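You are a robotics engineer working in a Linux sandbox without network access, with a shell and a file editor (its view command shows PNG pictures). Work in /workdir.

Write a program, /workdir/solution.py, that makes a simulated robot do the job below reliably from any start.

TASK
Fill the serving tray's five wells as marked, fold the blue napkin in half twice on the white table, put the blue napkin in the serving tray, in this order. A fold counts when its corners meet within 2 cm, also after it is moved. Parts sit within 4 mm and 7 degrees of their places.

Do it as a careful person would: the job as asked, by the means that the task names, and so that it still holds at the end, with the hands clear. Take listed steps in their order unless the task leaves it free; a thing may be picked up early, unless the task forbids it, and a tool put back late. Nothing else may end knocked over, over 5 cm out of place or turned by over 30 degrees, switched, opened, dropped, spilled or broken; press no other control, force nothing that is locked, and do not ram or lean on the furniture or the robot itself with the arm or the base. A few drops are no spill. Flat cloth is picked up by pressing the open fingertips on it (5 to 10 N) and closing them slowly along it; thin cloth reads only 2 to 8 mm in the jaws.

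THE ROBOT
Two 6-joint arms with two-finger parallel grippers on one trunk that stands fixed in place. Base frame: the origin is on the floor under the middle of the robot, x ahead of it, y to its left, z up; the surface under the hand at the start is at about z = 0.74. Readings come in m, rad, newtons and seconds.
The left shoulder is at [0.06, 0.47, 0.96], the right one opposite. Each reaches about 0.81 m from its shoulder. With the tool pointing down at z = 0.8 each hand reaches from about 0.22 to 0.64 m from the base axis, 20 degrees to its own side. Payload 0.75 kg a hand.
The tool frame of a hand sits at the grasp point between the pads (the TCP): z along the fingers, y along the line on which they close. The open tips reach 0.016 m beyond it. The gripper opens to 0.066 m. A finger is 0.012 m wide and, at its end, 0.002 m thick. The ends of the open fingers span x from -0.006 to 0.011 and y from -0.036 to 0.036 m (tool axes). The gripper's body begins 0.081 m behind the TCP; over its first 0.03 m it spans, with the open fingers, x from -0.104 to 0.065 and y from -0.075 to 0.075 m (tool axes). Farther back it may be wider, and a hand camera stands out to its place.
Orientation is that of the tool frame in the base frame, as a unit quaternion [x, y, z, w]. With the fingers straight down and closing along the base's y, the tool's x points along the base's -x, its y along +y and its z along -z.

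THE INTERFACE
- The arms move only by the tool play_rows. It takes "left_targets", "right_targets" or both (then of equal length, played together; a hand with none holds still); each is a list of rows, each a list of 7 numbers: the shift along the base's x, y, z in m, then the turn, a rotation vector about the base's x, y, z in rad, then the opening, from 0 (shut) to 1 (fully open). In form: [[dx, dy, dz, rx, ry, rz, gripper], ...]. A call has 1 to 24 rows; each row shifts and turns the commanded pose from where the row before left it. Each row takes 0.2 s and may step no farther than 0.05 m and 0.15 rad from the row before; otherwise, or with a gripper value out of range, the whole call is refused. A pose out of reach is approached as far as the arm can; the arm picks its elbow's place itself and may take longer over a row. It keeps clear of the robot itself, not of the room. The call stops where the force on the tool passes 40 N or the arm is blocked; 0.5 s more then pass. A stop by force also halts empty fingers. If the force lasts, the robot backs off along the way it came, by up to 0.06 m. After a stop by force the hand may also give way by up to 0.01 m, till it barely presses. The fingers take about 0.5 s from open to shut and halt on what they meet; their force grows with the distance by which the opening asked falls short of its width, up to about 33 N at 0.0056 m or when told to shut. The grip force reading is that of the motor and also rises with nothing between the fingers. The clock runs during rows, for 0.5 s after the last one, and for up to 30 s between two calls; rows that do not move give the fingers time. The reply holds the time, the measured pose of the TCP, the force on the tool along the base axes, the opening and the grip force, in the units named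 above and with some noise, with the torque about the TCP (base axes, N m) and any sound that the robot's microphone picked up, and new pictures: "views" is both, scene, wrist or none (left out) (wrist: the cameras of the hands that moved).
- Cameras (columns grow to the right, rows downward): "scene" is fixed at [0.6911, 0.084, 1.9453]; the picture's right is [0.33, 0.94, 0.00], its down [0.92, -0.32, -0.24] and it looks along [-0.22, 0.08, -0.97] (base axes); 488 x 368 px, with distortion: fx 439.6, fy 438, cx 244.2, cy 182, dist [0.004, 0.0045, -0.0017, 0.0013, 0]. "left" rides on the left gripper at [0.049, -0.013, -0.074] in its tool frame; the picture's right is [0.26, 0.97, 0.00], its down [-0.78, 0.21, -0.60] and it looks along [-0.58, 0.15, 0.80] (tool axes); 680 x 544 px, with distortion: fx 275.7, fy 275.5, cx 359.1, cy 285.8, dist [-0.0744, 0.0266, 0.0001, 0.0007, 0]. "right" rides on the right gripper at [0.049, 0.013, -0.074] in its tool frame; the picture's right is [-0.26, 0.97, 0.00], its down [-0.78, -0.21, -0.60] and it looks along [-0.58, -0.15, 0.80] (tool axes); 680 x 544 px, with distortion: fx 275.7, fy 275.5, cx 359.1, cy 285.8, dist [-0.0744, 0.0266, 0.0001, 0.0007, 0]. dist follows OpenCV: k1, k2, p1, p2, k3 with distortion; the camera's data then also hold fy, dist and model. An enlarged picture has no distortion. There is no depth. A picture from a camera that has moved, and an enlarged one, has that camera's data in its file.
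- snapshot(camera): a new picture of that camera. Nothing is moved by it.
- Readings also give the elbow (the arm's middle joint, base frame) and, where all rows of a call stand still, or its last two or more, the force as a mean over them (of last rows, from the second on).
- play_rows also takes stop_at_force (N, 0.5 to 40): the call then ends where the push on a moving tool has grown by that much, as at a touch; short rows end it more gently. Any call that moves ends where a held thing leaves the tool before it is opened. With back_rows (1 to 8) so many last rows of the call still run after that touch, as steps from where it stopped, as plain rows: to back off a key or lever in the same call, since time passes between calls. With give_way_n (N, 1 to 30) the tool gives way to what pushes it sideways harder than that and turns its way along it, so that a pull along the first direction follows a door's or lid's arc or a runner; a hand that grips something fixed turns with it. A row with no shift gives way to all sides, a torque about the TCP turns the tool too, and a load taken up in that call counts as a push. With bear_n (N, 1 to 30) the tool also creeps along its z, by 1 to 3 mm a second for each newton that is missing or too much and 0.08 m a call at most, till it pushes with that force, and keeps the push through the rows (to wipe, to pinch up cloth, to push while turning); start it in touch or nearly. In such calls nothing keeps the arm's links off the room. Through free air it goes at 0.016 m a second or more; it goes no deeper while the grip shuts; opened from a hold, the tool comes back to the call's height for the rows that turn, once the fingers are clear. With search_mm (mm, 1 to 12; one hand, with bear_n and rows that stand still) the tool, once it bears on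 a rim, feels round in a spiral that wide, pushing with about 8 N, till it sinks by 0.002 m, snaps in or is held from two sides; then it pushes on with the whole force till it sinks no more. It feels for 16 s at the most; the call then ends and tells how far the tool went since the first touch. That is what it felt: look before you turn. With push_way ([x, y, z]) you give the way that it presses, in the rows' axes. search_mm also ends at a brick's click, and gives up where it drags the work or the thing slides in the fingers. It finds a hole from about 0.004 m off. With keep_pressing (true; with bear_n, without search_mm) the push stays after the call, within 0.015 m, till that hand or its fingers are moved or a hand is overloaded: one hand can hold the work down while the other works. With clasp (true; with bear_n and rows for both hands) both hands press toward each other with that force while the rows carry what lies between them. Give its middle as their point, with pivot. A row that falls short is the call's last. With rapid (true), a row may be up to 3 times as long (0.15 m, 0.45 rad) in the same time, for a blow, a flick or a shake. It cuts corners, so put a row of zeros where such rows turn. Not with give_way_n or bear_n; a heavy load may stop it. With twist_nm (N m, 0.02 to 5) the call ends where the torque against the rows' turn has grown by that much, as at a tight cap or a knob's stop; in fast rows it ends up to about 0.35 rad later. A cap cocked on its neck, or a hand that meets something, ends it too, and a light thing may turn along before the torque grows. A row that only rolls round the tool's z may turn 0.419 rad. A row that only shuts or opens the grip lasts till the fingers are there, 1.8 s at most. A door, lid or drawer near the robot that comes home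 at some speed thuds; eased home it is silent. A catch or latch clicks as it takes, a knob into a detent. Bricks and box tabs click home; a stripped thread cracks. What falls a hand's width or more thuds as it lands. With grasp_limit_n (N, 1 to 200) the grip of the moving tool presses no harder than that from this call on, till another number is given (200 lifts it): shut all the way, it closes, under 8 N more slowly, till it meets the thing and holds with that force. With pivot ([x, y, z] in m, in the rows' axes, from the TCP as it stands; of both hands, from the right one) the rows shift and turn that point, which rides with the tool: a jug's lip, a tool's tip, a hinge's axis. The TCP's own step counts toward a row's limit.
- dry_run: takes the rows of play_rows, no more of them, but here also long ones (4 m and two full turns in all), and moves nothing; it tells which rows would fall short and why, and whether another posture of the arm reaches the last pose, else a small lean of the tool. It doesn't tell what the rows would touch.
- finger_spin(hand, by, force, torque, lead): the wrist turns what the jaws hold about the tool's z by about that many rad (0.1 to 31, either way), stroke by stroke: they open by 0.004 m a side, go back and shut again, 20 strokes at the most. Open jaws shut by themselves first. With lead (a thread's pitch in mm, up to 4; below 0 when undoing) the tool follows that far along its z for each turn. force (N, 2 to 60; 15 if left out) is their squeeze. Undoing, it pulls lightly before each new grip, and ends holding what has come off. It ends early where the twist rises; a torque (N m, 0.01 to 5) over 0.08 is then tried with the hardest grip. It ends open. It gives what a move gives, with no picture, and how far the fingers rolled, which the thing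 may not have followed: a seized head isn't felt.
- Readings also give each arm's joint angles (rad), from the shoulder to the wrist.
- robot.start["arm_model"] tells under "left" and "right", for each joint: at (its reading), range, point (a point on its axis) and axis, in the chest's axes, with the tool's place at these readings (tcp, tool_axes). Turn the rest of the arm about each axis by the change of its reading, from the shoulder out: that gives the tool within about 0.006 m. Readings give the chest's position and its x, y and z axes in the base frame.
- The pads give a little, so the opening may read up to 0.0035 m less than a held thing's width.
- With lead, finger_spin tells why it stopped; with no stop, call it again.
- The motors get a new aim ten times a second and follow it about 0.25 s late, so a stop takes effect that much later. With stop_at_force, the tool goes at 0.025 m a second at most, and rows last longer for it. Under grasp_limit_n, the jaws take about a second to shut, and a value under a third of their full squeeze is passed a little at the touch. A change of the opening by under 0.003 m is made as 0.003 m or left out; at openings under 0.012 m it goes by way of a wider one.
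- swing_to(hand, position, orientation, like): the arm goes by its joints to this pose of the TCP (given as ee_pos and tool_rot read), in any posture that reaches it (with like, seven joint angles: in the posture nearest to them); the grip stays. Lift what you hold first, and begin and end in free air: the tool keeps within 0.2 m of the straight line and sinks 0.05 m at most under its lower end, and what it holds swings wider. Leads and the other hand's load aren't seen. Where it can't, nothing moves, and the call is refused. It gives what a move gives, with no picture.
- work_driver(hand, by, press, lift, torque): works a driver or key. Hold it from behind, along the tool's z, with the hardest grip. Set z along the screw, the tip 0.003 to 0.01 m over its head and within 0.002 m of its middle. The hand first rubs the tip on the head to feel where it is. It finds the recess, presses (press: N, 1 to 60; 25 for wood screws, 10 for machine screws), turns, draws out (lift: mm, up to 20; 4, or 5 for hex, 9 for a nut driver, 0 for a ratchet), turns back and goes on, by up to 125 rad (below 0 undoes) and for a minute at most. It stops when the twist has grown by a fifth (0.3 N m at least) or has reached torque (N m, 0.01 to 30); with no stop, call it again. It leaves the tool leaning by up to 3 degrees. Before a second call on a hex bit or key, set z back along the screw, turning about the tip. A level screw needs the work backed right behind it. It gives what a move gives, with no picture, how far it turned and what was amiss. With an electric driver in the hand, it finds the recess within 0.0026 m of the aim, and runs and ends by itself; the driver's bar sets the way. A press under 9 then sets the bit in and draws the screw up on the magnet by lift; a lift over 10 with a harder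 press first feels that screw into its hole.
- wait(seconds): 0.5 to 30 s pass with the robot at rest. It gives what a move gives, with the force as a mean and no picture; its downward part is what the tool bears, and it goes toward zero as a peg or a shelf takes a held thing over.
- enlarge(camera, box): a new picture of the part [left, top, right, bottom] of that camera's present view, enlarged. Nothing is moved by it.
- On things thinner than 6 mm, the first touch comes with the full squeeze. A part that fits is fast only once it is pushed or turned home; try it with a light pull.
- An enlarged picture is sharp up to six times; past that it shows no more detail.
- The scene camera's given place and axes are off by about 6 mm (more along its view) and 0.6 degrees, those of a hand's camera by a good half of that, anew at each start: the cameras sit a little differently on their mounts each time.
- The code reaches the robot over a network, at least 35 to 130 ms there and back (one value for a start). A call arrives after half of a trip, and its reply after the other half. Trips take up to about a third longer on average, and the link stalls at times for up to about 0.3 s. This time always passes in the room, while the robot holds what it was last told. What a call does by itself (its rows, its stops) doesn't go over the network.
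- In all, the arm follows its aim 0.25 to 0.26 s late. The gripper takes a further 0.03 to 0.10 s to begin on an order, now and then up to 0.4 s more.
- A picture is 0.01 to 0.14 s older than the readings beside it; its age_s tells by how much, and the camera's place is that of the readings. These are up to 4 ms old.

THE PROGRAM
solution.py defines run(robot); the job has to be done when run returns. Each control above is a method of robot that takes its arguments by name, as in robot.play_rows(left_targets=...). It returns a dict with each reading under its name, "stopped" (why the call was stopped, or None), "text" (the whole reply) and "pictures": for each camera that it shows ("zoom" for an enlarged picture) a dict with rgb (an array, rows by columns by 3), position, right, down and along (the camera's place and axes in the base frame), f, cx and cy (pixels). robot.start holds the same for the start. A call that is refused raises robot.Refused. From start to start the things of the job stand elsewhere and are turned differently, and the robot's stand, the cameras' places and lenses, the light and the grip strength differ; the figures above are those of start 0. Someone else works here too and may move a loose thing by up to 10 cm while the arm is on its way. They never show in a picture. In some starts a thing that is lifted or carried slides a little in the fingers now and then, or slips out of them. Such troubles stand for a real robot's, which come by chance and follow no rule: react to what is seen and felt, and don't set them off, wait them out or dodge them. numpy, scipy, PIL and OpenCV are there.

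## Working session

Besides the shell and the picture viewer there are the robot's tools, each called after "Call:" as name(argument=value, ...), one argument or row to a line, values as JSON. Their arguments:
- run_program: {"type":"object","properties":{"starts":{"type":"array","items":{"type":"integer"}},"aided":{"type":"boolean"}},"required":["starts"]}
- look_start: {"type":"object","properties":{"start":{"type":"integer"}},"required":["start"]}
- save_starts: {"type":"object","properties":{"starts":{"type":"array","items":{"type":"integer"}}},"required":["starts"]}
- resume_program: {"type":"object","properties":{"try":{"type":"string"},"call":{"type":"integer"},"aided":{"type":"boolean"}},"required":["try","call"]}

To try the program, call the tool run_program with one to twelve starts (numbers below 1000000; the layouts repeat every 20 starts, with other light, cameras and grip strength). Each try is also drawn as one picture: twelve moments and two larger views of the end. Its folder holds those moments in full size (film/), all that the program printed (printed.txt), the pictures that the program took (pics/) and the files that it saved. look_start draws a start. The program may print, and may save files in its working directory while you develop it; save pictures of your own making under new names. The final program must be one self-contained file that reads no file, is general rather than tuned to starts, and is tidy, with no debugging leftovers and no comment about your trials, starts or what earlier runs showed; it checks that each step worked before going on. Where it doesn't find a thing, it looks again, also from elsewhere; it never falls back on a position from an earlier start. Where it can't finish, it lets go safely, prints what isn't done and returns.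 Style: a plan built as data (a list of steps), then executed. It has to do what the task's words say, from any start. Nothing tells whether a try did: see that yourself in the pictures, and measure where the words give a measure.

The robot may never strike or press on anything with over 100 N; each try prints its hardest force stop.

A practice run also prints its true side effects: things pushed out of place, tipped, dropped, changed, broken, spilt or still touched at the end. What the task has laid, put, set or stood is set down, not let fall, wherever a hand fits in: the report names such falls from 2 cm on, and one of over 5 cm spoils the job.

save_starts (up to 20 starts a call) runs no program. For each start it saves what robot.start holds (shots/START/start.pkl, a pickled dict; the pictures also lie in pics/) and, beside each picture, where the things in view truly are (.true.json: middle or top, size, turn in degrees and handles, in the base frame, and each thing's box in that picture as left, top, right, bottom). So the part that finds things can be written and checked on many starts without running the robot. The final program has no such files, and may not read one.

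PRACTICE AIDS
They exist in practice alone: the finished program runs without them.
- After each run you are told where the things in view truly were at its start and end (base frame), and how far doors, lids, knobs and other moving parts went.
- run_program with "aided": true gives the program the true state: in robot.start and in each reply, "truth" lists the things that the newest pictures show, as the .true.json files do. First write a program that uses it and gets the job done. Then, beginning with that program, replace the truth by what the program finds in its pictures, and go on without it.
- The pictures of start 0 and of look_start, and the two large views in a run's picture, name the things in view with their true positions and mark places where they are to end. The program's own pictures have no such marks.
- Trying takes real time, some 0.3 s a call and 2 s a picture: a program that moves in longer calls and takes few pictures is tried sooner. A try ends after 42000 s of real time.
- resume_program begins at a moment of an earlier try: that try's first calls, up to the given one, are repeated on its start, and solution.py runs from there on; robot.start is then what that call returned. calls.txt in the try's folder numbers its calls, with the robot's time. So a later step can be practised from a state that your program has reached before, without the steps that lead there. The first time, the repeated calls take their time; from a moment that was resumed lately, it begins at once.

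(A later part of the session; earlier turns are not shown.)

```bash
cd /workdir && ls && ls dev src runs && cat dev/base.py && cat dev/e5.py
```

```text
__pycache__
dev
pics
runs
shots
solution.py
src
start0
dev:
base.py
build.sh
col.py
e.py
e1.py
e2.py
e3.py
e3a.py
e3b.py
e4.py
e5.py
errm.py
fing.pkl
fing.py
fing2.py
fric.py
lag.py
layouts.txt
lib0.py
m_left0.png
m_left1.png
m_right0.png
m_right1.png
m_scene0.png
m_scene1.png
mont.py
o0.png
o5.png
o9.png
old_cloth_see.py
pic.py
t.png
t1.py
t2.py
t3.py
t4.py
t5.py
tile.py
trayfits.pkl
traym.py
util.py

runs:
002_start9
003_start9
004_start9
005_start0
005_start5
005_start9
006_start0
006_start5
006_start9
007_start0
007_start1
007_start10
007_start11
007_start2
007_start3
007_start4
007_start5
007_start6
007_start7
007_start8
007_start9
008_start0
008_start1
008_start10
008_start11
008_start2
008_start3
008_start4
008_start5
008_start6
008_start7
008_start8
008_start9
009_start0
010_start19
011_start19
012_start0
012_start1
012_start10
012_start11
012_start2
012_start3
012_start4
012_start5
012_start6
012_start7
012_start8
012_start9
013_start0
013_start1
013_start10
013_start11
013_start13
013_start2
013_start3
013_start4
013_start5
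013_start7
013_start8
013_start9

src:
a_geom.py
b_arm.py
c_cloth_see.py
z_dev.py


PARK = {"left": pose([0.24, 0.56, 1.0], pointing_down(0.0)), "right": pose([0.24, -0.50, 1.0], pointing_down(0.0))}
DOWN = [0, 0, -1]
def table_points(low=(0.24, -0.34), high=(0.72, 0.24)):
    return grid([low[0], high[0]], [low[1], high[1]], [TABLE_Z])
def park(body, arms, yaw=0.0):
    body.move({a: [a.leaning(raised(a.tool @ pose([0, 0, -0.03]), max(0, 0.90 - a.tool[2, 3])), spare=0.015), pose(PARK[a.name][:3, 3], pointing_down(yaw * (1 if a.name == "right" else -1)))] for a in arms}, step=0.049)
def look(body, tag, height=CLOTH_Z, points=None):
    c = Cloth(body.scene_view(table_points() if points is None else points), height); nap(tag)
    f, sides = c.box(); note("seen", 1e3 * f[:2, 3], np.degrees(heading(f[:3, 0])).round(1), 1e3 * sides, round(c.share, 3), len(c.squares)); return c
class Grip:
    def __init__(s, tool, opening, inward=None, sweep=0.0, tilt=(0, 0), hover=0.012):
        s.tool, s.opening, s.inward, s.sweep, s.tilt, s.hover = tool, opening, np.zeros(3) if inward is None else inward, sweep, np.radians(tilt), hover
    def at(s, share):
        """pose when the fingers have come this share of their way"""
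        angle = s.tilt[0] + share * (s.tilt[1] - s.tilt[0])
        return nudged(s.tool, np.r_[s.inward * s.sweep * share * s.opening / 2, angle * np.cross(s.inward, UP)], apply(s.tool, TIP))
def pinch(body, cloth, grips, force, tilt=0.9, via=None, lift=0.04, rows=11):
    body.move({a: (via or {}).get(a, []) + [a.leaning(raised(g.at(0), 0.08), g.tool[:3, 1], 0.004)] for a, g in grips.items()}, {a: g.opening for a, g in grips.items()}, rest=1, views="wrist")
    for a in grips: a.take_bearings(body.hand_view(a), lambda eye: cloth.edges)
    goals = {}
    for a, g in grips.items():
        t = g.at(0); out = level(a.bearing(t[:3, 3]))
        goals[a] = nudged(t, np.r_[UP * g.hover - (0.0015 + 0.00045 * force) * out, np.radians(tilt) * np.cross(UP, out)], apply(t, TIP))
    body.settle(goals, within=(0.0015, 0.006), tries=3)
    body.grip({a: g.opening for a, g in grips.items()}, rows=10, bear_n=force, push_way=DOWN, views="wrist")
    for a, g in grips.items():
        t = g.at(0); e = gap(t, a.tool); note("pressed", a.name, 1e3 * e[:3], np.degrees(e[3:]))
    ways, widths = {}, {}
    for a, g in grips.items():
        widths[a] = list(np.linspace(g.opening, 0.013, rows + 1)[1:]) + [0.0] * 4
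        ways[a] = [raised(nudged(a.aim, gap(g.at(0), g.at(1 - w / g.opening))), 6e-4 * ((i + 1) % 2)) for i, w in enumerate(widths[a])]
    body.play(ways, widths, bear_n=force, push_way=DOWN, views="wrist")
    for a, g in grips.items():
        e = gap(g.at(1), a.tool); note("closed", a.name, 1e3 * e[:3], np.degrees(e[3:]), "WIDTH", round(a.width * 1e3, 1))
    nap("closed")
    body.move({a: raised(a.tool, lift) for a in grips}, step=0.02, rest=1, views="wrist")
    for a in grips: a.aim = a.reading
    return all(a.width > 0.0012 for a in grips)
def carry(body, spots, origin, end, length, roll, extra=0.03, over=0.0, ratio=1.18, release=0.014, taut=0.0, hook=None):
    rel = {a: inverse(origin) @ t for a, t in spots.items()}
    rel = {a: pose(t[:3, 3] + [0, np.sign(t[1, 3]) * taut / 2, 0], t) for a, t in rel.items()}
    def at(frame): return {a: a.leaning(frame @ rel[a], spare=0.012) for a in spots}
    def go(frames, step, **k):
        poses = [at(f) for f in frames]; body.move({a: [p[a] for p in poses] for a in spots}, step=step, **k)
    def back(d, h, r=0.0): return end @ pose([-d, 0, h], turn([0, r, 0]))
    run = ratio * length + extra; high = length + 0.02 + over
    top = raised(pose(origin[:3, 3] + [-0.02, 0, 0], origin), high); start = back(run, high, roll / 2)
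    go([between(origin, top, 0.5), top] + [between(top, start, k / 4) for k in range(1, 5)], 0.025, rest=2, views="both"); nap("hanging")
    if hook: hook()
    down = [back(run, length + 0.02, roll / 2)] * (over > 0)
    go(down + [back((run + extra) / 2, length / 2 + 0.017, roll * 0.75), back(extra, 0.014, roll), back(0, 0.004, roll)], 0.018, rest=1)
    for a in spots: a.aim = a.reading
    go([back(0, 0.012, roll)], 0.02, rest=1, views="both"); nap("laid")
    for a in spots: a.aim = a.reading
    body.grip({a: release for a in spots})
    go([back(-0.022, 0.018, roll / 2), back(-0.03, 0.05), back(-0.02, 0.1)], 0.015, views="wrist")
def run(robot):
    try: trial(robot)
    except Trouble as t: say("TROUBLE", t)
def corners(): return np.array(TRUTH["blue napkin"]["own_corners"]) * 1e3
def worst(tag):
    if not TRUTH: return 0
    c = corners(); w = np.linalg.norm(c[:, None] - c, axis=2).max(); say("WORST", tag, round(w), (c - c.mean(0)).round().astype(int)[:, :2].tolist()); return w
def fold1(body, end, opening=0.047, taut=0.0):
    L, R = body.left, body.right
    park(body, (L, R), 0.8); c = look(body, "start"); w = Weave(c)
    pts = {a: apply(w.frame, w.at(0.0, side * (HALF_SIDE - 0.018))) for a, side in ((L, 1), (R, -1))}
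    across = heading(pts[R] - pts[L]); spots = {}
    for a, yaw in ((L, across), (R, across + np.pi)):
        t = tip_at(pts[a], pointing_down(yaw)); spots[a] = a.leaning(t, t[:3, 1], 0.012)
    if not pinch(body, c, {a: Grip(t, opening) for a, t in spots.items()}, 4): raise Trouble("FAILED pinch 1")
    carry(body, spots, flat((pts[L] + pts[R]) / 2, across - np.pi / 2), flat(end, np.pi), 0.181 - opening / 2, np.radians(15), taut=taut)
    return w
def mirrored(w, points):
    a, b = w.at(0.0, [HALF_SIDE - 0.018, 0.018 - HALF_SIDE]); normal = np.cross(unit(a - b), UP)
    return points - 2 * ((points - a) @ normal)[..., None] * normal
def fold2(body, w, end, opening, force, rows=(0.018, 0.14), taut=0.0, roll=20, bias=0.5):
    L, R = body.left, body.right
    park(body, (L, R), 0.0); c = look(body, "fold1", TABLE_Z + 0.0035, table_points((0.24, -0.3), (0.56, 0.18)))
    top = w.top_layer(c, c.box()[0] @ pose([-0.095, 0, 0]), lambda t: t[:, 0] > 0.05); rows = np.array(rows)
    near, far = apply(top, (1 - bias) * w.at(rows, 0.0) + bias * mirrored(w, w.at(-rows, 0.0))); yaw = heading(far - near)
    spots = {L: tip_at(near, pointing_down(yaw, np.radians(22))), R: tip_at(far, pointing_down(yaw))}
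    note("midline", 1e3 * near, 1e3 * far, np.degrees(yaw), "spans", *[round(a.span(t), 3) for a, t in spots.items()])
    via = {L: [pose([0.30, 0.12, 0.92], spots[L])], R: [pose([0.45, -0.25, 0.92], spots[R])]}
    if not pinch(body, c, {a: Grip(t, opening, hover=0.016) for a, t in spots.items()}, force, via=via): raise Trouble("FAILED pinch 2")
    carry(body, spots, flat((near + far) / 2, yaw - np.pi / 2), flat(end, np.pi), 0.181 - opening / 2, np.radians(roll), release=0.02, taut=taut, over=0.01)
def trial(robot):
    s = start_number(); body = Body(Spy(robot)); L, R = body.left, body.right
    opening, force, rows = [(0.062, 4, (0.018, 0.14)), (0.062, 7, (0.018, 0.14)), (0.062, 5, (0.028, 0.15)), (0.047, 5, (0.018, 0.14))][s % 4]
    mode = s % 3; taut = 0.004 * (s % 12 < 6)
    say("VARIANT", opening, force, rows, mode, taut)
    w = fold1(body, (0.32, -0.063), opening=0.047 if s % 2 else 0.062, taut=taut)
    fold2(body, w, (0.36, 0.0), opening, force, rows, taut=taut)
    park(body, (L, R), 0.8); c = look(body, "fold2", TABLE_Z + 0.007, table_points((0.28, -0.16), (0.6, 0.16)))
    if worst("fold2") > 45: return
    frame, sides = c.box()
    out = frame[:3, :3] @ unit(np.array([[-1.0, 0, 0], [-1, 1, 0], [0, 1, 0]][mode]))
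    middle = pose(frame[:3, 3] + UP * 0.003)[:3, 3]; rel = c.outline - middle
    edge = middle + out * (rel[abs(rel @ np.cross(UP, out)) < 0.008] @ out).max()
    yaw = heading(out) + np.pi / 2 * (1 if mode < 2 else -1)
    t = tip_at(edge - out * 0.019, pointing_down(yaw)); t = L.leaning(t, t[:3, 1], 0.025)
    g = Grip(t, 0.05, -out, 0.5, (7, 7), hover=0.022)
    body.move({R: tip_at(np.array([0.44, -0.24, 0.87]), pointing_down(np.radians(80), np.radians(35)))})
    if not pinch(body, c, {L: g}, 5): return say("FAILED pinch 3")
    t = pose(g.at(1)[:3, 3], g.tool)
    def hook(): body.hand_view(R); body.scene_view(table_points((0.4, -0.1), (0.66, 0.2)))
    carry(body, {L: t}, flat(apply(t, TIP), heading(out)), flat((0.31, 0.06), np.pi), (0.165, 0.225, 0.165)[mode], np.radians(15), extra=0.02, over=(0.05, 0.0, 0.05)[mode], ratio=1.05, release=0.02, hook=hook)
    park(body, (L,)); look(body, "moved", TABLE_Z + 0.007, table_points((0.24, -0.12), (0.62, 0.24))); worst("moved")
```

```bash
cd /workdir && cat src/a_geom.py src/b_arm.py
```

```text
"""Fills the serving tray's wells, folds the napkin twice and lays it in the tray."""
import re

import cv2
import numpy as np
from scipy import ndimage
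from scipy.optimize import least_squares
from scipy.spatial.transform import Rotation

HANDS = ("left", "right")
UP = np.array([0.0, 0.0, 1.0])
TABLE_Z = 0.74


# ---------------------------------------------------------------- geometry

def turn(vector):
    return Rotation.from_rotvec(vector).as_matrix()


def turn_vector(matrix):
    return Rotation.from_matrix(matrix[:3, :3]).as_rotvec()


def pose(position=(0, 0, 0), axes=None):
    result = np.eye(4)
    result[:3, 3] = position
    if axes is not None:
        result[:3, :3] = axes[:3, :3]
    return result


def inverse(frame):
    return pose(-frame[:3, :3].T @ frame[:3, 3], frame[:3, :3].T)


def apply(frame, points):
    return np.asarray(points, float) @ frame[:3, :3].T + frame[:3, 3]


def nudged(frame, step, pivot=None):
    """The frame shifted by step[:3] and turned by step[3:] about the pivot (default: its origin)."""
    pivot = frame[:3, 3] if pivot is None else pivot
    rotation = turn(step[3:6])
    return pose(pivot + step[:3] + rotation @ (frame[:3, 3] - pivot), rotation @ frame[:3, :3])


def gap(frame, other):
    """The step that takes the frame to the other one."""
    return np.r_[other[:3, 3] - frame[:3, 3], turn_vector(other[:3, :3] @ frame[:3, :3].T)]


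def unit(vectors):
    return vectors / (np.linalg.norm(vectors, axis=-1, keepdims=True) + 1e-12)


def heading(vector):
    return np.arctan2(vector[1], vector[0])


def level(angle):
    return np.array([np.cos(angle), np.sin(angle), 0.0])


def wrap(angle):
    return (angle + np.pi) % (2 * np.pi) - np.pi


def pointing_down(yaw, lean=0.0):
    """Tool axes with the hand camera facing along yaw and the fingers leaning that way."""
    return turn(UP * yaw) @ turn([0, -lean, 0]) @ np.diag([-1.0, 1.0, -1.0])


def grid(*axes):
    return np.stack(np.meshgrid(*axes, indexing="ij"), -1).reshape(-1, len(axes))


# ---------------------------------------------------------------- pictures

class View:
    """A picture together with its lens and the place of its camera."""

    def __init__(self, picture):
        self.rgb = np.asarray(picture["rgb"], np.float32)
        self.size = np.array(self.rgb.shape[1::-1])
        axes = np.stack([picture["right"], picture["down"], picture["along"]], 1)
        self.camera = pose(picture["position"], Rotation.from_matrix(axes).as_matrix())
        self.focal = np.array([picture["f"], picture.get("fy", picture["f"])])
        self.middle = np.array([picture["cx"], picture["cy"]])
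        self.dist = np.array(picture.get("dist", np.zeros(5)), float)
        self.hidden = np.zeros(self.rgb.shape[:2], np.uint8)
        self.white = np.percentile(self.rgb[::4, ::4, 1], 95)
        self._blurred = {}

    def project(self, points, camera=None):
        local = apply(inverse(self.camera if camera is None else camera), points)
        return self.pixels(local)

    def pixels(self, local):
        depth = np.maximum(local[..., 2], 0.3 * np.linalg.norm(local, axis=-1))
        x, y = local[..., 0] / depth, local[..., 1] / depth
        k1, k2, p1, p2, k3 = self.dist
        r = x * x + y * y
        gain = 1 + r * (k1 + r * (k2 + r * k3))
        bent = np.stack([x * gain + 2 * p1 * x * y + p2 * (r + 2 * x * x),
                         y * gain + p1 * (r + 2 * y * y) + 2 * p2 * x * y], -1)
        return bent * self.focal + self.middle

    def on_plane(self, pixels, height, camera=None):
        camera = self.camera if camera is None else camera
        flat = (np.asarray(pixels, float).reshape(-1, 1, 2) - self.middle) / self.focal
        flat = cv2.undistortPoints(flat, np.eye(3), self.dist).reshape(-1, 2)
        rays = np.c_[flat, np.ones(len(flat))] @ camera[:3, :3].T
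        return camera[:3, 3] + rays * ((height - camera[2, 3]) / rays[:, 2:])

    def sees(self, pixels, margin=3):
        inside = ((pixels > margin) & (pixels < self.size - 1 - margin)).all(-1)
        index = np.clip(pixels, 0, self.size - 1).astype(int)
        return inside & (self.hidden[index[..., 1], index[..., 0]] == 0)

    def colour(self, pixels, blur=0.7):
        if blur not in self._blurred:
            self._blurred[blur] = cv2.GaussianBlur(self.rgb, (0, 0), blur)
        return sample(self._blurred[blur], pixels)


def sample(image, pixels):
    """The image's values at these pixel positions, interpolated."""
    flat = np.asarray(pixels, np.float32).reshape(-1, 2)
    padded = np.pad(flat, ((0, -len(flat) % 1024 or 1024 * (len(flat) == 0)), (0, 0))).reshape(-1, 1024, 2)
    values = cv2.remap(image, padded, None, cv2.INTER_LINEAR, borderMode=cv2.BORDER_REPLICATE)
    return values.reshape(-1, *image.shape[2:])[:len(flat)].reshape(*np.shape(pixels)[:-1], *image.shape[2:])


class Edges:
    """Points on a thing's edges, each with its direction and its look.

    A look is the change of log colour from the edge's left to its right, then the least brightness of its lighter
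    side as a share of the picture's white.
    """

    def __init__(self, points=(), tangents=(), looks=()):
        self.points, self.tangents = np.reshape(points, (-1, 3)), np.reshape(tangents, (-1, 3))
        self.looks = np.reshape(looks, (-1, 4))

    def __len__(self):
        return len(self.points)

    def __add__(self, other):
        return Edges(np.r_[self.points, other.points], np.r_[self.tangents, other.tangents],
                     np.r_[self.looks, other.looks])

    def __getitem__(self, index):
        return Edges(self.points[index], self.tangents[index], self.looks[index])

    def moved(self, frame):
        return Edges(apply(frame, self.points), self.tangents @ frame[:3, :3].T, self.looks)

    @staticmethod
    def line(start, end, look, count):
        start, end = np.array(start, float), np.array(end, float)
        shares = (np.arange(count)[:, None] + 1) / (count + 1)
        return Edges(start + shares * (end - start), [unit(end - start)] * count, [look] * count)

    @staticmethod
    def circle(middle, radius, look, count):
        angles = np.arange(count) * 2 * np.pi / count
        radial = np.stack([np.cos(angles), np.sin(angles), 0 * angles], 1)
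        return Edges(middle + radius * radial, np.cross(UP, radial), [look] * count)

    def in_picture(self, view, camera):
        """Pixel positions, and the unit normals that point to each edge's right."""
        pixels = view.project(self.points, camera)
        along = unit(view.project(self.points + 1e-4 * self.tangents, camera) - pixels)
        return pixels, np.stack([-along[:, 1], along[:, 0]], 1)


def likeness(view, left, right, looks):
    """Near 1 where the colours left and right of an edge have the expected look, 0 or less where they don't."""
    seen, expected = np.log((right + 8) / (left + 8)), looks[..., :3]
    dot = np.einsum("...i,...i", seen, expected)
    power = (expected ** 2).sum(-1)
    astray = np.maximum(np.einsum("...i,...i", seen, seen) - dot ** 2 / power, 0) / power
    score = np.clip(dot / power, -0.3, 1.0) - 1.5 * np.minimum(np.sqrt(astray), 0.4) * (dot > 0)
    light = np.maximum(left[..., 1], right[..., 1]) >= looks[..., 3] * view.white
    return np.where(light, score, np.minimum(score, 0))


def locate_edges(view, edges, camera, radius):
    """Where each edge lies in the picture, sought along its normal; also which were in view and which were found."""
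    pixels, normals = edges.in_picture(view, camera)
    offsets = np.arange(-radius - 2, radius + 2.01, 0.5)
    colours = view.colour(pixels[:, None] + normals[:, None] * offsets[:, None])
    score = likeness(view, colours[:, :-8], colours[:, 8:], edges.looks[:, None])
    slope = np.maximum(((colours[:, 6:-2] - colours[:, 2:-6]) * unit(edges.looks[:, None, :3])).sum(-1), 0)
    offsets = offsets[4:-4]
    merit = np.maximum(score, 0) * np.sqrt(slope) * np.exp(-0.5 * (offsets / (radius + 1)) ** 2)
    best = merit.argmax(1)
    near = slope * (abs(offsets - offsets[best][:, None]) <= 2)
    weights = np.maximum(near - 0.6 * near.max(1, keepdims=True), 0) + 1e-9 * (offsets == offsets[best][:, None])
    shift = (weights * offsets).sum(1) / weights.sum(1)
    visible = view.sees(pixels + 3 * normals) & view.sees(pixels - 3 * normals)
    found = visible & (score[np.arange(len(best)), best] > 0.25) & (abs(shift) < radius - 0.25)
    return pixels + normals * shift[:, None], normals, visible, found


class Fit:
    """Parameters refined till a model's edges lie on those of a picture.

    edges_at(parameters) gives the edges and camera_at(parameters) the camera's pose among them. The parameters are
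    scaled so that each is expected to be about 1 or less, and are held toward zero by that much.
    """

    def __init__(self, view, edges_at, camera_at, guess, radii=(8, 5, 3, 3)):
        x = np.array(guess, float)
        for radius in radii:
            targets, normals, visible, found = locate_edges(view, edges_at(x), camera_at(x), radius)

            def misfit(y):
                return ((view.project(edges_at(y).points, camera_at(y)) - targets) * normals).sum(1)[found]

            errors = misfit(x)
            slopes = np.stack([(misfit(x + 1e-3 * row) - errors) * 1e3 for row in np.eye(len(x))], 1)
            for _ in range(4):
                weights = 1 / (1 + (errors / (0.25 * radius)) ** 2) / 1.5 ** 2
                normal = slopes.T @ (slopes * weights[:, None]) + np.eye(len(x))
                x -= np.linalg.solve(normal, slopes.T @ (weights * errors) + x)
                errors = misfit(x)
        self.x, self.covariance = x, np.linalg.inv(normal)
        self.count = int((abs(errors) < 1.2).sum())
        self.share = self.count / max(visible.sum(), 1)


def best_camera(view, edges, camera, pivot, steps, width):
    """Of the camera's poses after these steps about the pivot, the one under which the edges match best."""
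    edges = edges[view.sees(view.project(edges.points, camera), -20)]
    if len(edges) < 10:
        return camera
    edges = edges[::len(edges) // 200 + 1]
    _, normals = edges.in_picture(view, camera)
    scores = []
    for chunk in np.array_split(steps, len(steps) // 400 + 1):
        turns = Rotation.from_rotvec(chunk[:, 3:]).as_matrix()
        places = pivot + chunk[:, :3] + turns @ (camera[:3, 3] - pivot)
        pixels = view.pixels((edges.points - places[:, None]) @ (turns @ camera[:3, :3]))
        left, right = (view.colour(pixels + side * width * normals, width / 2) for side in (-1, 1))
        scores.append((likeness(view, left, right, edges.looks) * view.sees(pixels)).sum(1))
    return nudged(camera, steps[np.concatenate(scores).argmax()], pivot)


# ---------------------------------------------------------------- the arms

FULL_OPENING = 0.066
TIP = np.array([0.0035, 0.0, 0.016])
FINGER_OUTLINE = np.array([[0.01593, 0.01748, -0.02], [0.00856, 0.0005, 0.01757],
                           [-0.00134, 0.00007, 0.01647], [-0.02433, 0.00638, -0.048]])
FINGER_LOOK = (1.0, 0.9, 0.9, 0.0)
MOVING_JOINTS = [0, 1, 3, 4, 5, 6]
LONGEST_SPAN = 0.586


class Trouble(Exception):
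    """A step did not work out."""


def finger_outlines(width):
    return [(FINGER_OUTLINE + [0, width / 2, 0]) * [1, side, 1] for side in (-1, 1)]


def finger_edges(width):
    edges = Edges()
    for outline in finger_outlines(width):
        for index, count in enumerate((14, 5, 20)):
            ends = outline[index:index + 2]
            edges += Edges.line(*(ends if outline[0, 1] > 0 else ends[::-1]), FINGER_LOOK, count)
    return edges


class Arm:
    """One arm: its kinematics, and what the pictures have shown of how its tool truly lies.

    The error of the readings is put down to offsets of the six joints, of the tool on the wrist, and of the whole arm
    in the scene camera's frame. Each fitted hand picture refines these offsets.
    """

    SPREAD = np.r_[0.012, 0.012, 0.015, 0.03, 0.025, 0.04, [0.001] * 3, 0.004, 0.004, 0.01, 0.015, 0.015, 0.002, 0.012]
    UNEXPLAINED = np.r_[[0.001] * 3, [0.003] * 3]

    def __init__(self, name, start):
        self.name = name
        model = start["arm_model"][name]
        chest = pose(start["chest position"], np.array(start["chest axes"]).T)
        self.joint_points = apply(chest, np.array(model["point"])[MOVING_JOINTS])
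        self.joint_axes = unit(np.array(model["axis"])[MOVING_JOINTS] @ chest[:3, :3].T)
        self.rest_angles = np.array(model["at"])[MOVING_JOINTS]
        self.limits = np.array(model["range"])[MOVING_JOINTS]
        self.rest_tool = chest @ pose(model["tcp"], Rotation.from_matrix(np.array(model["tool_axes"]).T).as_matrix())
        self.shoulder = self.joint_points[1]
        self.wrist = apply(inverse(self.rest_tool), self.joint_points[4])
        self.offsets = np.zeros(len(self.SPREAD))
        self.covariance = np.diag(self.SPREAD ** 2)
        self.extra = np.zeros(6)
        self.read(start)
        self.aim, self.opening = self.reading, min(self.width, FULL_OPENING)
        self.mount = inverse(self.reading) @ View(start["pictures"][name]).camera
        self.mount_share = 0.5

    def read(self, reply):
        name = self.name
        self.reading = pose(reply[name + "_ee_pos"], Rotation.from_quat(reply[name + "_tool_rot"]).as_matrix())
        self.angles = np.array(reply[name + "_joint angles"])[MOVING_JOINTS]
        self.width = reply[name + "_width"]
        self.force = np.array(reply.get(name + "_mean force", reply[name + "_contact_force"]))
        self.torque = np.array(reply[name + "_wrist_torque"])

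    def rows(self, plan):
        """The rows of play_rows for a list of readings with their openings; too long a step is made up later."""
        rows, aim = [], self.aim
        for reading, width in plan:
            step = gap(aim, reading)
            step /= max(1.0, np.linalg.norm(step[:3]) / 0.0495, np.linalg.norm(step[3:]) / 0.148)
            rows.append([*step.tolist(), float(np.clip(width / FULL_OPENING, 0, 1))])
            aim = nudged(aim, step)
        return rows

    def kinematics(self, angles):
        """The tool's pose at these joint angles, and how it moves with each of them."""
        frame, axes, points = np.eye(4), [], []
        for axis, point, change in zip(self.joint_axes, self.joint_points, angles - self.rest_angles):
            axes.append(frame[:3, :3] @ axis)
            points.append(apply(frame, point))
            rotation = cv2.Rodrigues(axis * change)[0]
            frame = frame @ pose(point - rotation @ point, rotation)
        tool = frame @ self.rest_tool
        return tool, np.r_[np.cross(axes, tool[:3, 3] - points).T, np.transpose(axes)]

    def angles_for(self, tool):
        """The joint angles that give this pose, with the elbow up and the wrist not flipped."""
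        reach = apply(tool, self.wrist) - self.shoulder
        rest_reach = self.joint_points[4] - self.shoulder
        swing = wrap(heading(reach) - heading(rest_reach)) * self.joint_axes[0, 2]
        angles = np.r_[self.rest_angles[0] + swing, 0.3, 1.6, 0.0, 1.2, 0.0]
        angles[5] = turn_vector(tool[:3, :3] @ self.kinematics(angles)[0][:3, :3].T) @ self.kinematics(angles)[1][3:, 5]
        for _ in range(12):
            reached, slopes = self.kinematics(angles)
            step = np.linalg.solve(slopes.T @ slopes + 1e-5 * np.eye(6), slopes.T @ gap(reached, tool))
            angles = angles + step / max(1.0, 2.5 * abs(step).max())
            if abs(step).max() < 1e-3:
                break
        return angles

    def span(self, tool):
        """How far the arm is stretched; a wrist below the shoulder counts for more, as the shoulder nears its stop."""
        reach = apply(tool, self.wrist) - self.shoulder
        return np.linalg.norm(reach) + 0.28 * max(0.0, -reach[2])

    def bearing(self, point):
        return heading(point - self.shoulder)

    def reaches(self, tool, spare=0.0):
        if self.span(tool) > LONGEST_SPAN - spare:
            return False
        angles = self.angles_for(tool)
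        return bool((angles > self.limits[:, 0] + 0.12).all() and (angles < self.limits[:, 1] - 0.12).all())

    def leaning(self, tool, axis=None, spare=0.0):
        """This pose, leant about the fingertips (and about the axis, if given) just enough to be in reach."""
        tip = apply(tool, TIP)
        axis = np.cross(UP, level(self.bearing(tip))) if axis is None else axis
        options = [nudged(tool, np.r_[0, 0, 0, axis * angle * way], tip)
                   for angle in np.arange(0, 1.0, 0.01) for way in (1, -1)]
        fitting = [option for option in options if self.span(option) <= LONGEST_SPAN - spare]
        return fitting[0] if fitting else min(options, key=self.span)

    def effects(self, reading, angles):
        """How each of the offsets shifts and turns the tool."""
        axes = np.kron(np.eye(2), reading[:3, :3])
        about_up = np.r_[np.cross(UP, reading[:3, 3] - [0.5, 0.1, 0]), UP]
        return np.c_[self.kinematics(angles)[1], axes, np.eye(6)[:, :3], about_up]

    @property
    def tool(self):
        """Where the tool truly is."""
        return nudged(self.reading, self.effects(self.reading, self.angles) @ self.offsets + self.extra)

    def reading_for(self, tool):
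        """The reading at which the tool truly has this pose."""
        error = self.effects(tool, self.angles_for(tool)) @ self.offsets + self.extra
        return nudged(tool, -error)

    def run_up(self, reading):
        """A pose just short of this one for every joint; coming from there, friction holds the arm back alike."""
        slopes = self.kinematics(self.angles_for(reading))[1]
        sideways = -np.sign(slopes[:3, 0] @ slopes[:3, 3])
        return nudged(reading, -slopes @ np.radians([0.9, 2.2, -1.5, 2.0 * sideways, -2.2, 2.0]))

    def find_mount(self, view):
        """Finds where the hand camera sits on the tool from the outline of the fingers."""
        edges = finger_edges(self.width)
        across, along = np.arange(-0.010, 0.0101, 0.0014), np.arange(-0.018, 0.0181, 0.003)
        shifts = grid(across, across, along) @ self.mount[:3, :3].T
        rough = best_camera(view, edges, self.mount, np.zeros(3), np.c_[shifts, 0 * shifts], 4)
        spread = np.r_[[0.006] * 3, [0.005] * 3]
        fit = Fit(view, lambda x: edges, lambda x: nudged(self.mount, x * spread), gap(self.mount, rough) / spread)
        if fit.share > self.mount_share and fit.count > 40:
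            self.mount, self.mount_share = nudged(self.mount, fit.x * spread), fit.share

    def view(self, picture):
        """A hand picture with the camera's true pose as far as known, and the fingers marked as hiding the rest."""
        view = View(picture)
        if self.mount_share < 0.75 and self.width > 0.06:
            self.find_mount(view)
        view.camera = self.tool @ self.mount
        for back, tip, far_tip, root in finger_outlines(self.width):
            outline = np.r_[np.linspace(tip + 1.8 * (back - tip), tip, 8),
                            np.linspace(far_tip, far_tip + 1.3 * (root - far_tip), 8)]
            pixels = view.project(outline, self.mount)
            border = view.size[0] * (tip[1] > 0)
            rest = [[pixels[-1, 0], 2 * view.size[1]], [border, 2 * view.size[1]], [border, pixels[0, 1]]]
            cv2.fillPoly(view.hidden, [np.r_[pixels, rest].astype(np.int32)], 1)
        view.hidden = cv2.dilate(view.hidden, np.ones((5, 5)))
        return view

    def take_bearings(self, view, edges_from, least=50):
        """Refines the offsets from known edges in a hand picture; edges_from(eye) gives those seen from there."""
        effects = self.effects(self.reading, self.angles)
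        root = np.linalg.cholesky(self.covariance)
        steps = np.c_[effects @ root, np.diag(self.UNEXPLAINED)]
        expected = effects @ self.offsets
        tool = nudged(self.reading, expected)
        camera, guess = tool @ self.mount, np.zeros(steps.shape[1])
        edges = edges_from(camera[:3, 3])
        doubt = np.linalg.norm(steps, axis=1)
        if doubt[3:].max() > 0.012 or doubt[:3].max() > 0.004:
            shifts, turns = np.arange(-0.036, 0.0361, 0.006), np.arange(-0.12, 0.121, 0.03)
            rough = best_camera(view, edges, camera, tool[:3, 3], grid(shifts, shifts, [0], [0], [0], turns), 5)
            shifts, turns = np.array([-0.005, 0, 0.005]), np.arange(-0.03, 0.031, 0.015)
            rough = best_camera(view, edges, rough, tool[:3, 3], grid(shifts, shifts, shifts, turns, turns, turns), 3)
            guess = np.linalg.pinv(steps) @ gap(tool, rough @ inverse(self.mount))
        fit = Fit(view, lambda x: edges, lambda x: nudged(self.reading, expected + steps @ x) @ self.mount, guess)
        note("bearings", self.name, fit.count, round(fit.share, 2), round(np.linalg.norm(fit.x), 1), 1e3 * (steps @ fit.x))
        if fit.count < least or fit.share < 0.6 or np.linalg.norm(fit.x) > 6:
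            return False
        size = len(self.offsets)
        self.offsets = self.offsets + root @ fit.x[:size]
        self.covariance = root @ fit.covariance[:size, :size] @ root.T + np.diag((0.01 * self.SPREAD) ** 2)
        self.extra = self.UNEXPLAINED * fit.x[size:]
        view.camera = self.tool @ self.mount
        return True


def between(start, end, share):
    return nudged(start, share * gap(start, end))


def straight(start, end, step):
    """Poses from after start up to end, no farther apart than step."""
    way = gap(start, end)
    count = int(max(1, np.ceil(np.linalg.norm(way[:3]) / step), np.ceil(np.linalg.norm(way[3:]) / 0.14)))
    return [nudged(start, way * (index + 1) / count) for index in range(count)]


def raised(tool, height):
    return pose(tool[:3, 3] + UP * height, tool)


def tip_at(point, axes):
    """The tool pose that puts the middle between the fingertips at this point."""
    return pose(point - axes[:3, :3] @ TIP, axes)


class Body:
    """The robot: moves its arms to true poses and takes its pictures."""

    def __init__(self, robot):
        self.robot = robot
        self.arms = {name: Arm(name, robot.start) for name in HANDS}
        self.left, self.right = self.arms["left"], self.arms["right"]
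        self.overview = View(robot.start["pictures"]["scene"])
        self.pictures = {}
        for arm in self.arms.values():
            arm.view(robot.start["pictures"][arm.name])

    def play(self, ways, openings=None, **options):
        """Plays a list of readings for each arm, a row each; returns why the arms stopped early, if they did.

        An arm's opening is one number, reached gradually, or a list with one for each row. Where an arm falls a
        little short of a row, the remaining rows are played all the same.
        """
        count = max(len(way) for way in ways.values())
        plans = {}
        for arm, way in ways.items():
            opening = (openings or {}).get(arm, arm.opening)
            widths = opening if np.ndim(opening) else np.linspace(arm.opening, opening, count + 1)[1:]
            plans[arm] = list(zip(way + way[-1:] * (count - len(way)), widths))
        done = 0
        while done < count:
            last = min(done + 24, count)
            rows = {arm.name + "_targets": arm.rows(plan[done:last]) for arm, plan in plans.items()}
            reply = self.robot.play_rows(**rows, **{key: value for key, value in options.items()
                                                    if last == count or key != "views"})
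            short = re.search(r"out of reach.*?row (\d+)", reply["text"])
            done = done + int(short.group(1)) if short else last
            self.pictures = reply["pictures"]
            for arm in self.arms.values():
                arm.read(reply)
            trace(self, reply, plans)
            for arm, plan in plans.items():
                arm.aim, arm.opening = plan[done - 1]
                lag = np.linalg.norm(gap(arm.reading, arm.aim)[:3])
                if short and lag > 0.04:
                    arm.aim = arm.reading
                    raise Trouble("a pose is out of the arm's reach")
                if reply["stopped"] or lag > 0.025 or "bear_n" in options or f"{arm.name} hand out of" in reply["text"]:
                    arm.aim = arm.reading
            if reply["stopped"]:
                return reply["stopped"]
        return None

    def route(self, arm, tools, step):
        way = [arm.aim]
        for tool in tools:
            way += straight(way[-1], arm.reading_for(tool), step)
        return way[1:]

    def move(self, goals, openings=None, step=0.045, rest=0, **options):
        """Moves each arm through its true pose or list of them; the arms start together."""
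        ways = {arm: self.route(arm, goal if isinstance(goal, list) else [goal], step) for arm, goal in goals.items()}
        return self.play({arm: way + way[-1:] * rest for arm, way in ways.items()}, openings, **options)

    def grip(self, openings, rows=1, **options):
        return self.play({arm: [arm.aim] * rows for arm in openings}, openings, **options)

    def settle(self, goals, via=None, openings=None, within=(0.0007, 0.006), tries=3, **options):
        """Brings the arms to their true poses despite the joints' friction, by way of the poses in via."""
        readings = {arm: arm.reading_for(goal) for arm, goal in goals.items()}
        for attempt in range(tries):
            ways = {}
            for arm, reading in readings.items():
                way = [arm.aim] + self.route(arm, (via or {}).get(arm, []) if attempt == 0 else [], 0.045)
                start = arm.run_up(reading)
                ways[arm] = way[1:] + straight(way[-1], start, 0.045) + [start, between(start, reading, 0.6), reading, reading]
            stopped = self.play(ways, openings, **(options if tries == 1 else {}))
            if stopped:
                raise Trouble(f"an arm was stopped on its way ({stopped})")
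            errors = {arm: gap(arm.reading, reading) for arm, reading in readings.items()}
            for arm in readings:
                note("settle", arm.name, 1e3 * errors[arm][:3], np.degrees(errors[arm][3:]))
                arm.aim = arm.reading
            readings = {arm: readings[arm] for arm, error in errors.items()
                        if np.linalg.norm(error[:3]) > within[0] or np.linalg.norm(error[3:]) > within[1]}
            if not readings:
                break

    def hand_view(self, arm):
        """What the hand camera shows now."""
        if arm.name not in self.pictures:
            self.pictures.update(self.robot.snapshot(camera=arm.name)["pictures"])
        return arm.view(self.pictures[arm.name])

    def scene_view(self, points=None):
        """A new picture from the scene camera, enlarged round the points if there are any."""
        if points is None:
            return View(self.robot.snapshot(camera="scene")["pictures"]["scene"])
        pixels = self.overview.project(points)
        low = np.clip(pixels.min(0), 0, self.overview.size - 20)
        high = np.clip(pixels.max(0), low + 20, self.overview.size)
        return View(self.robot.enlarge(camera="scene", box=[int(v) for v in (*low, *high)])["pictures"]["zoom"])
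```

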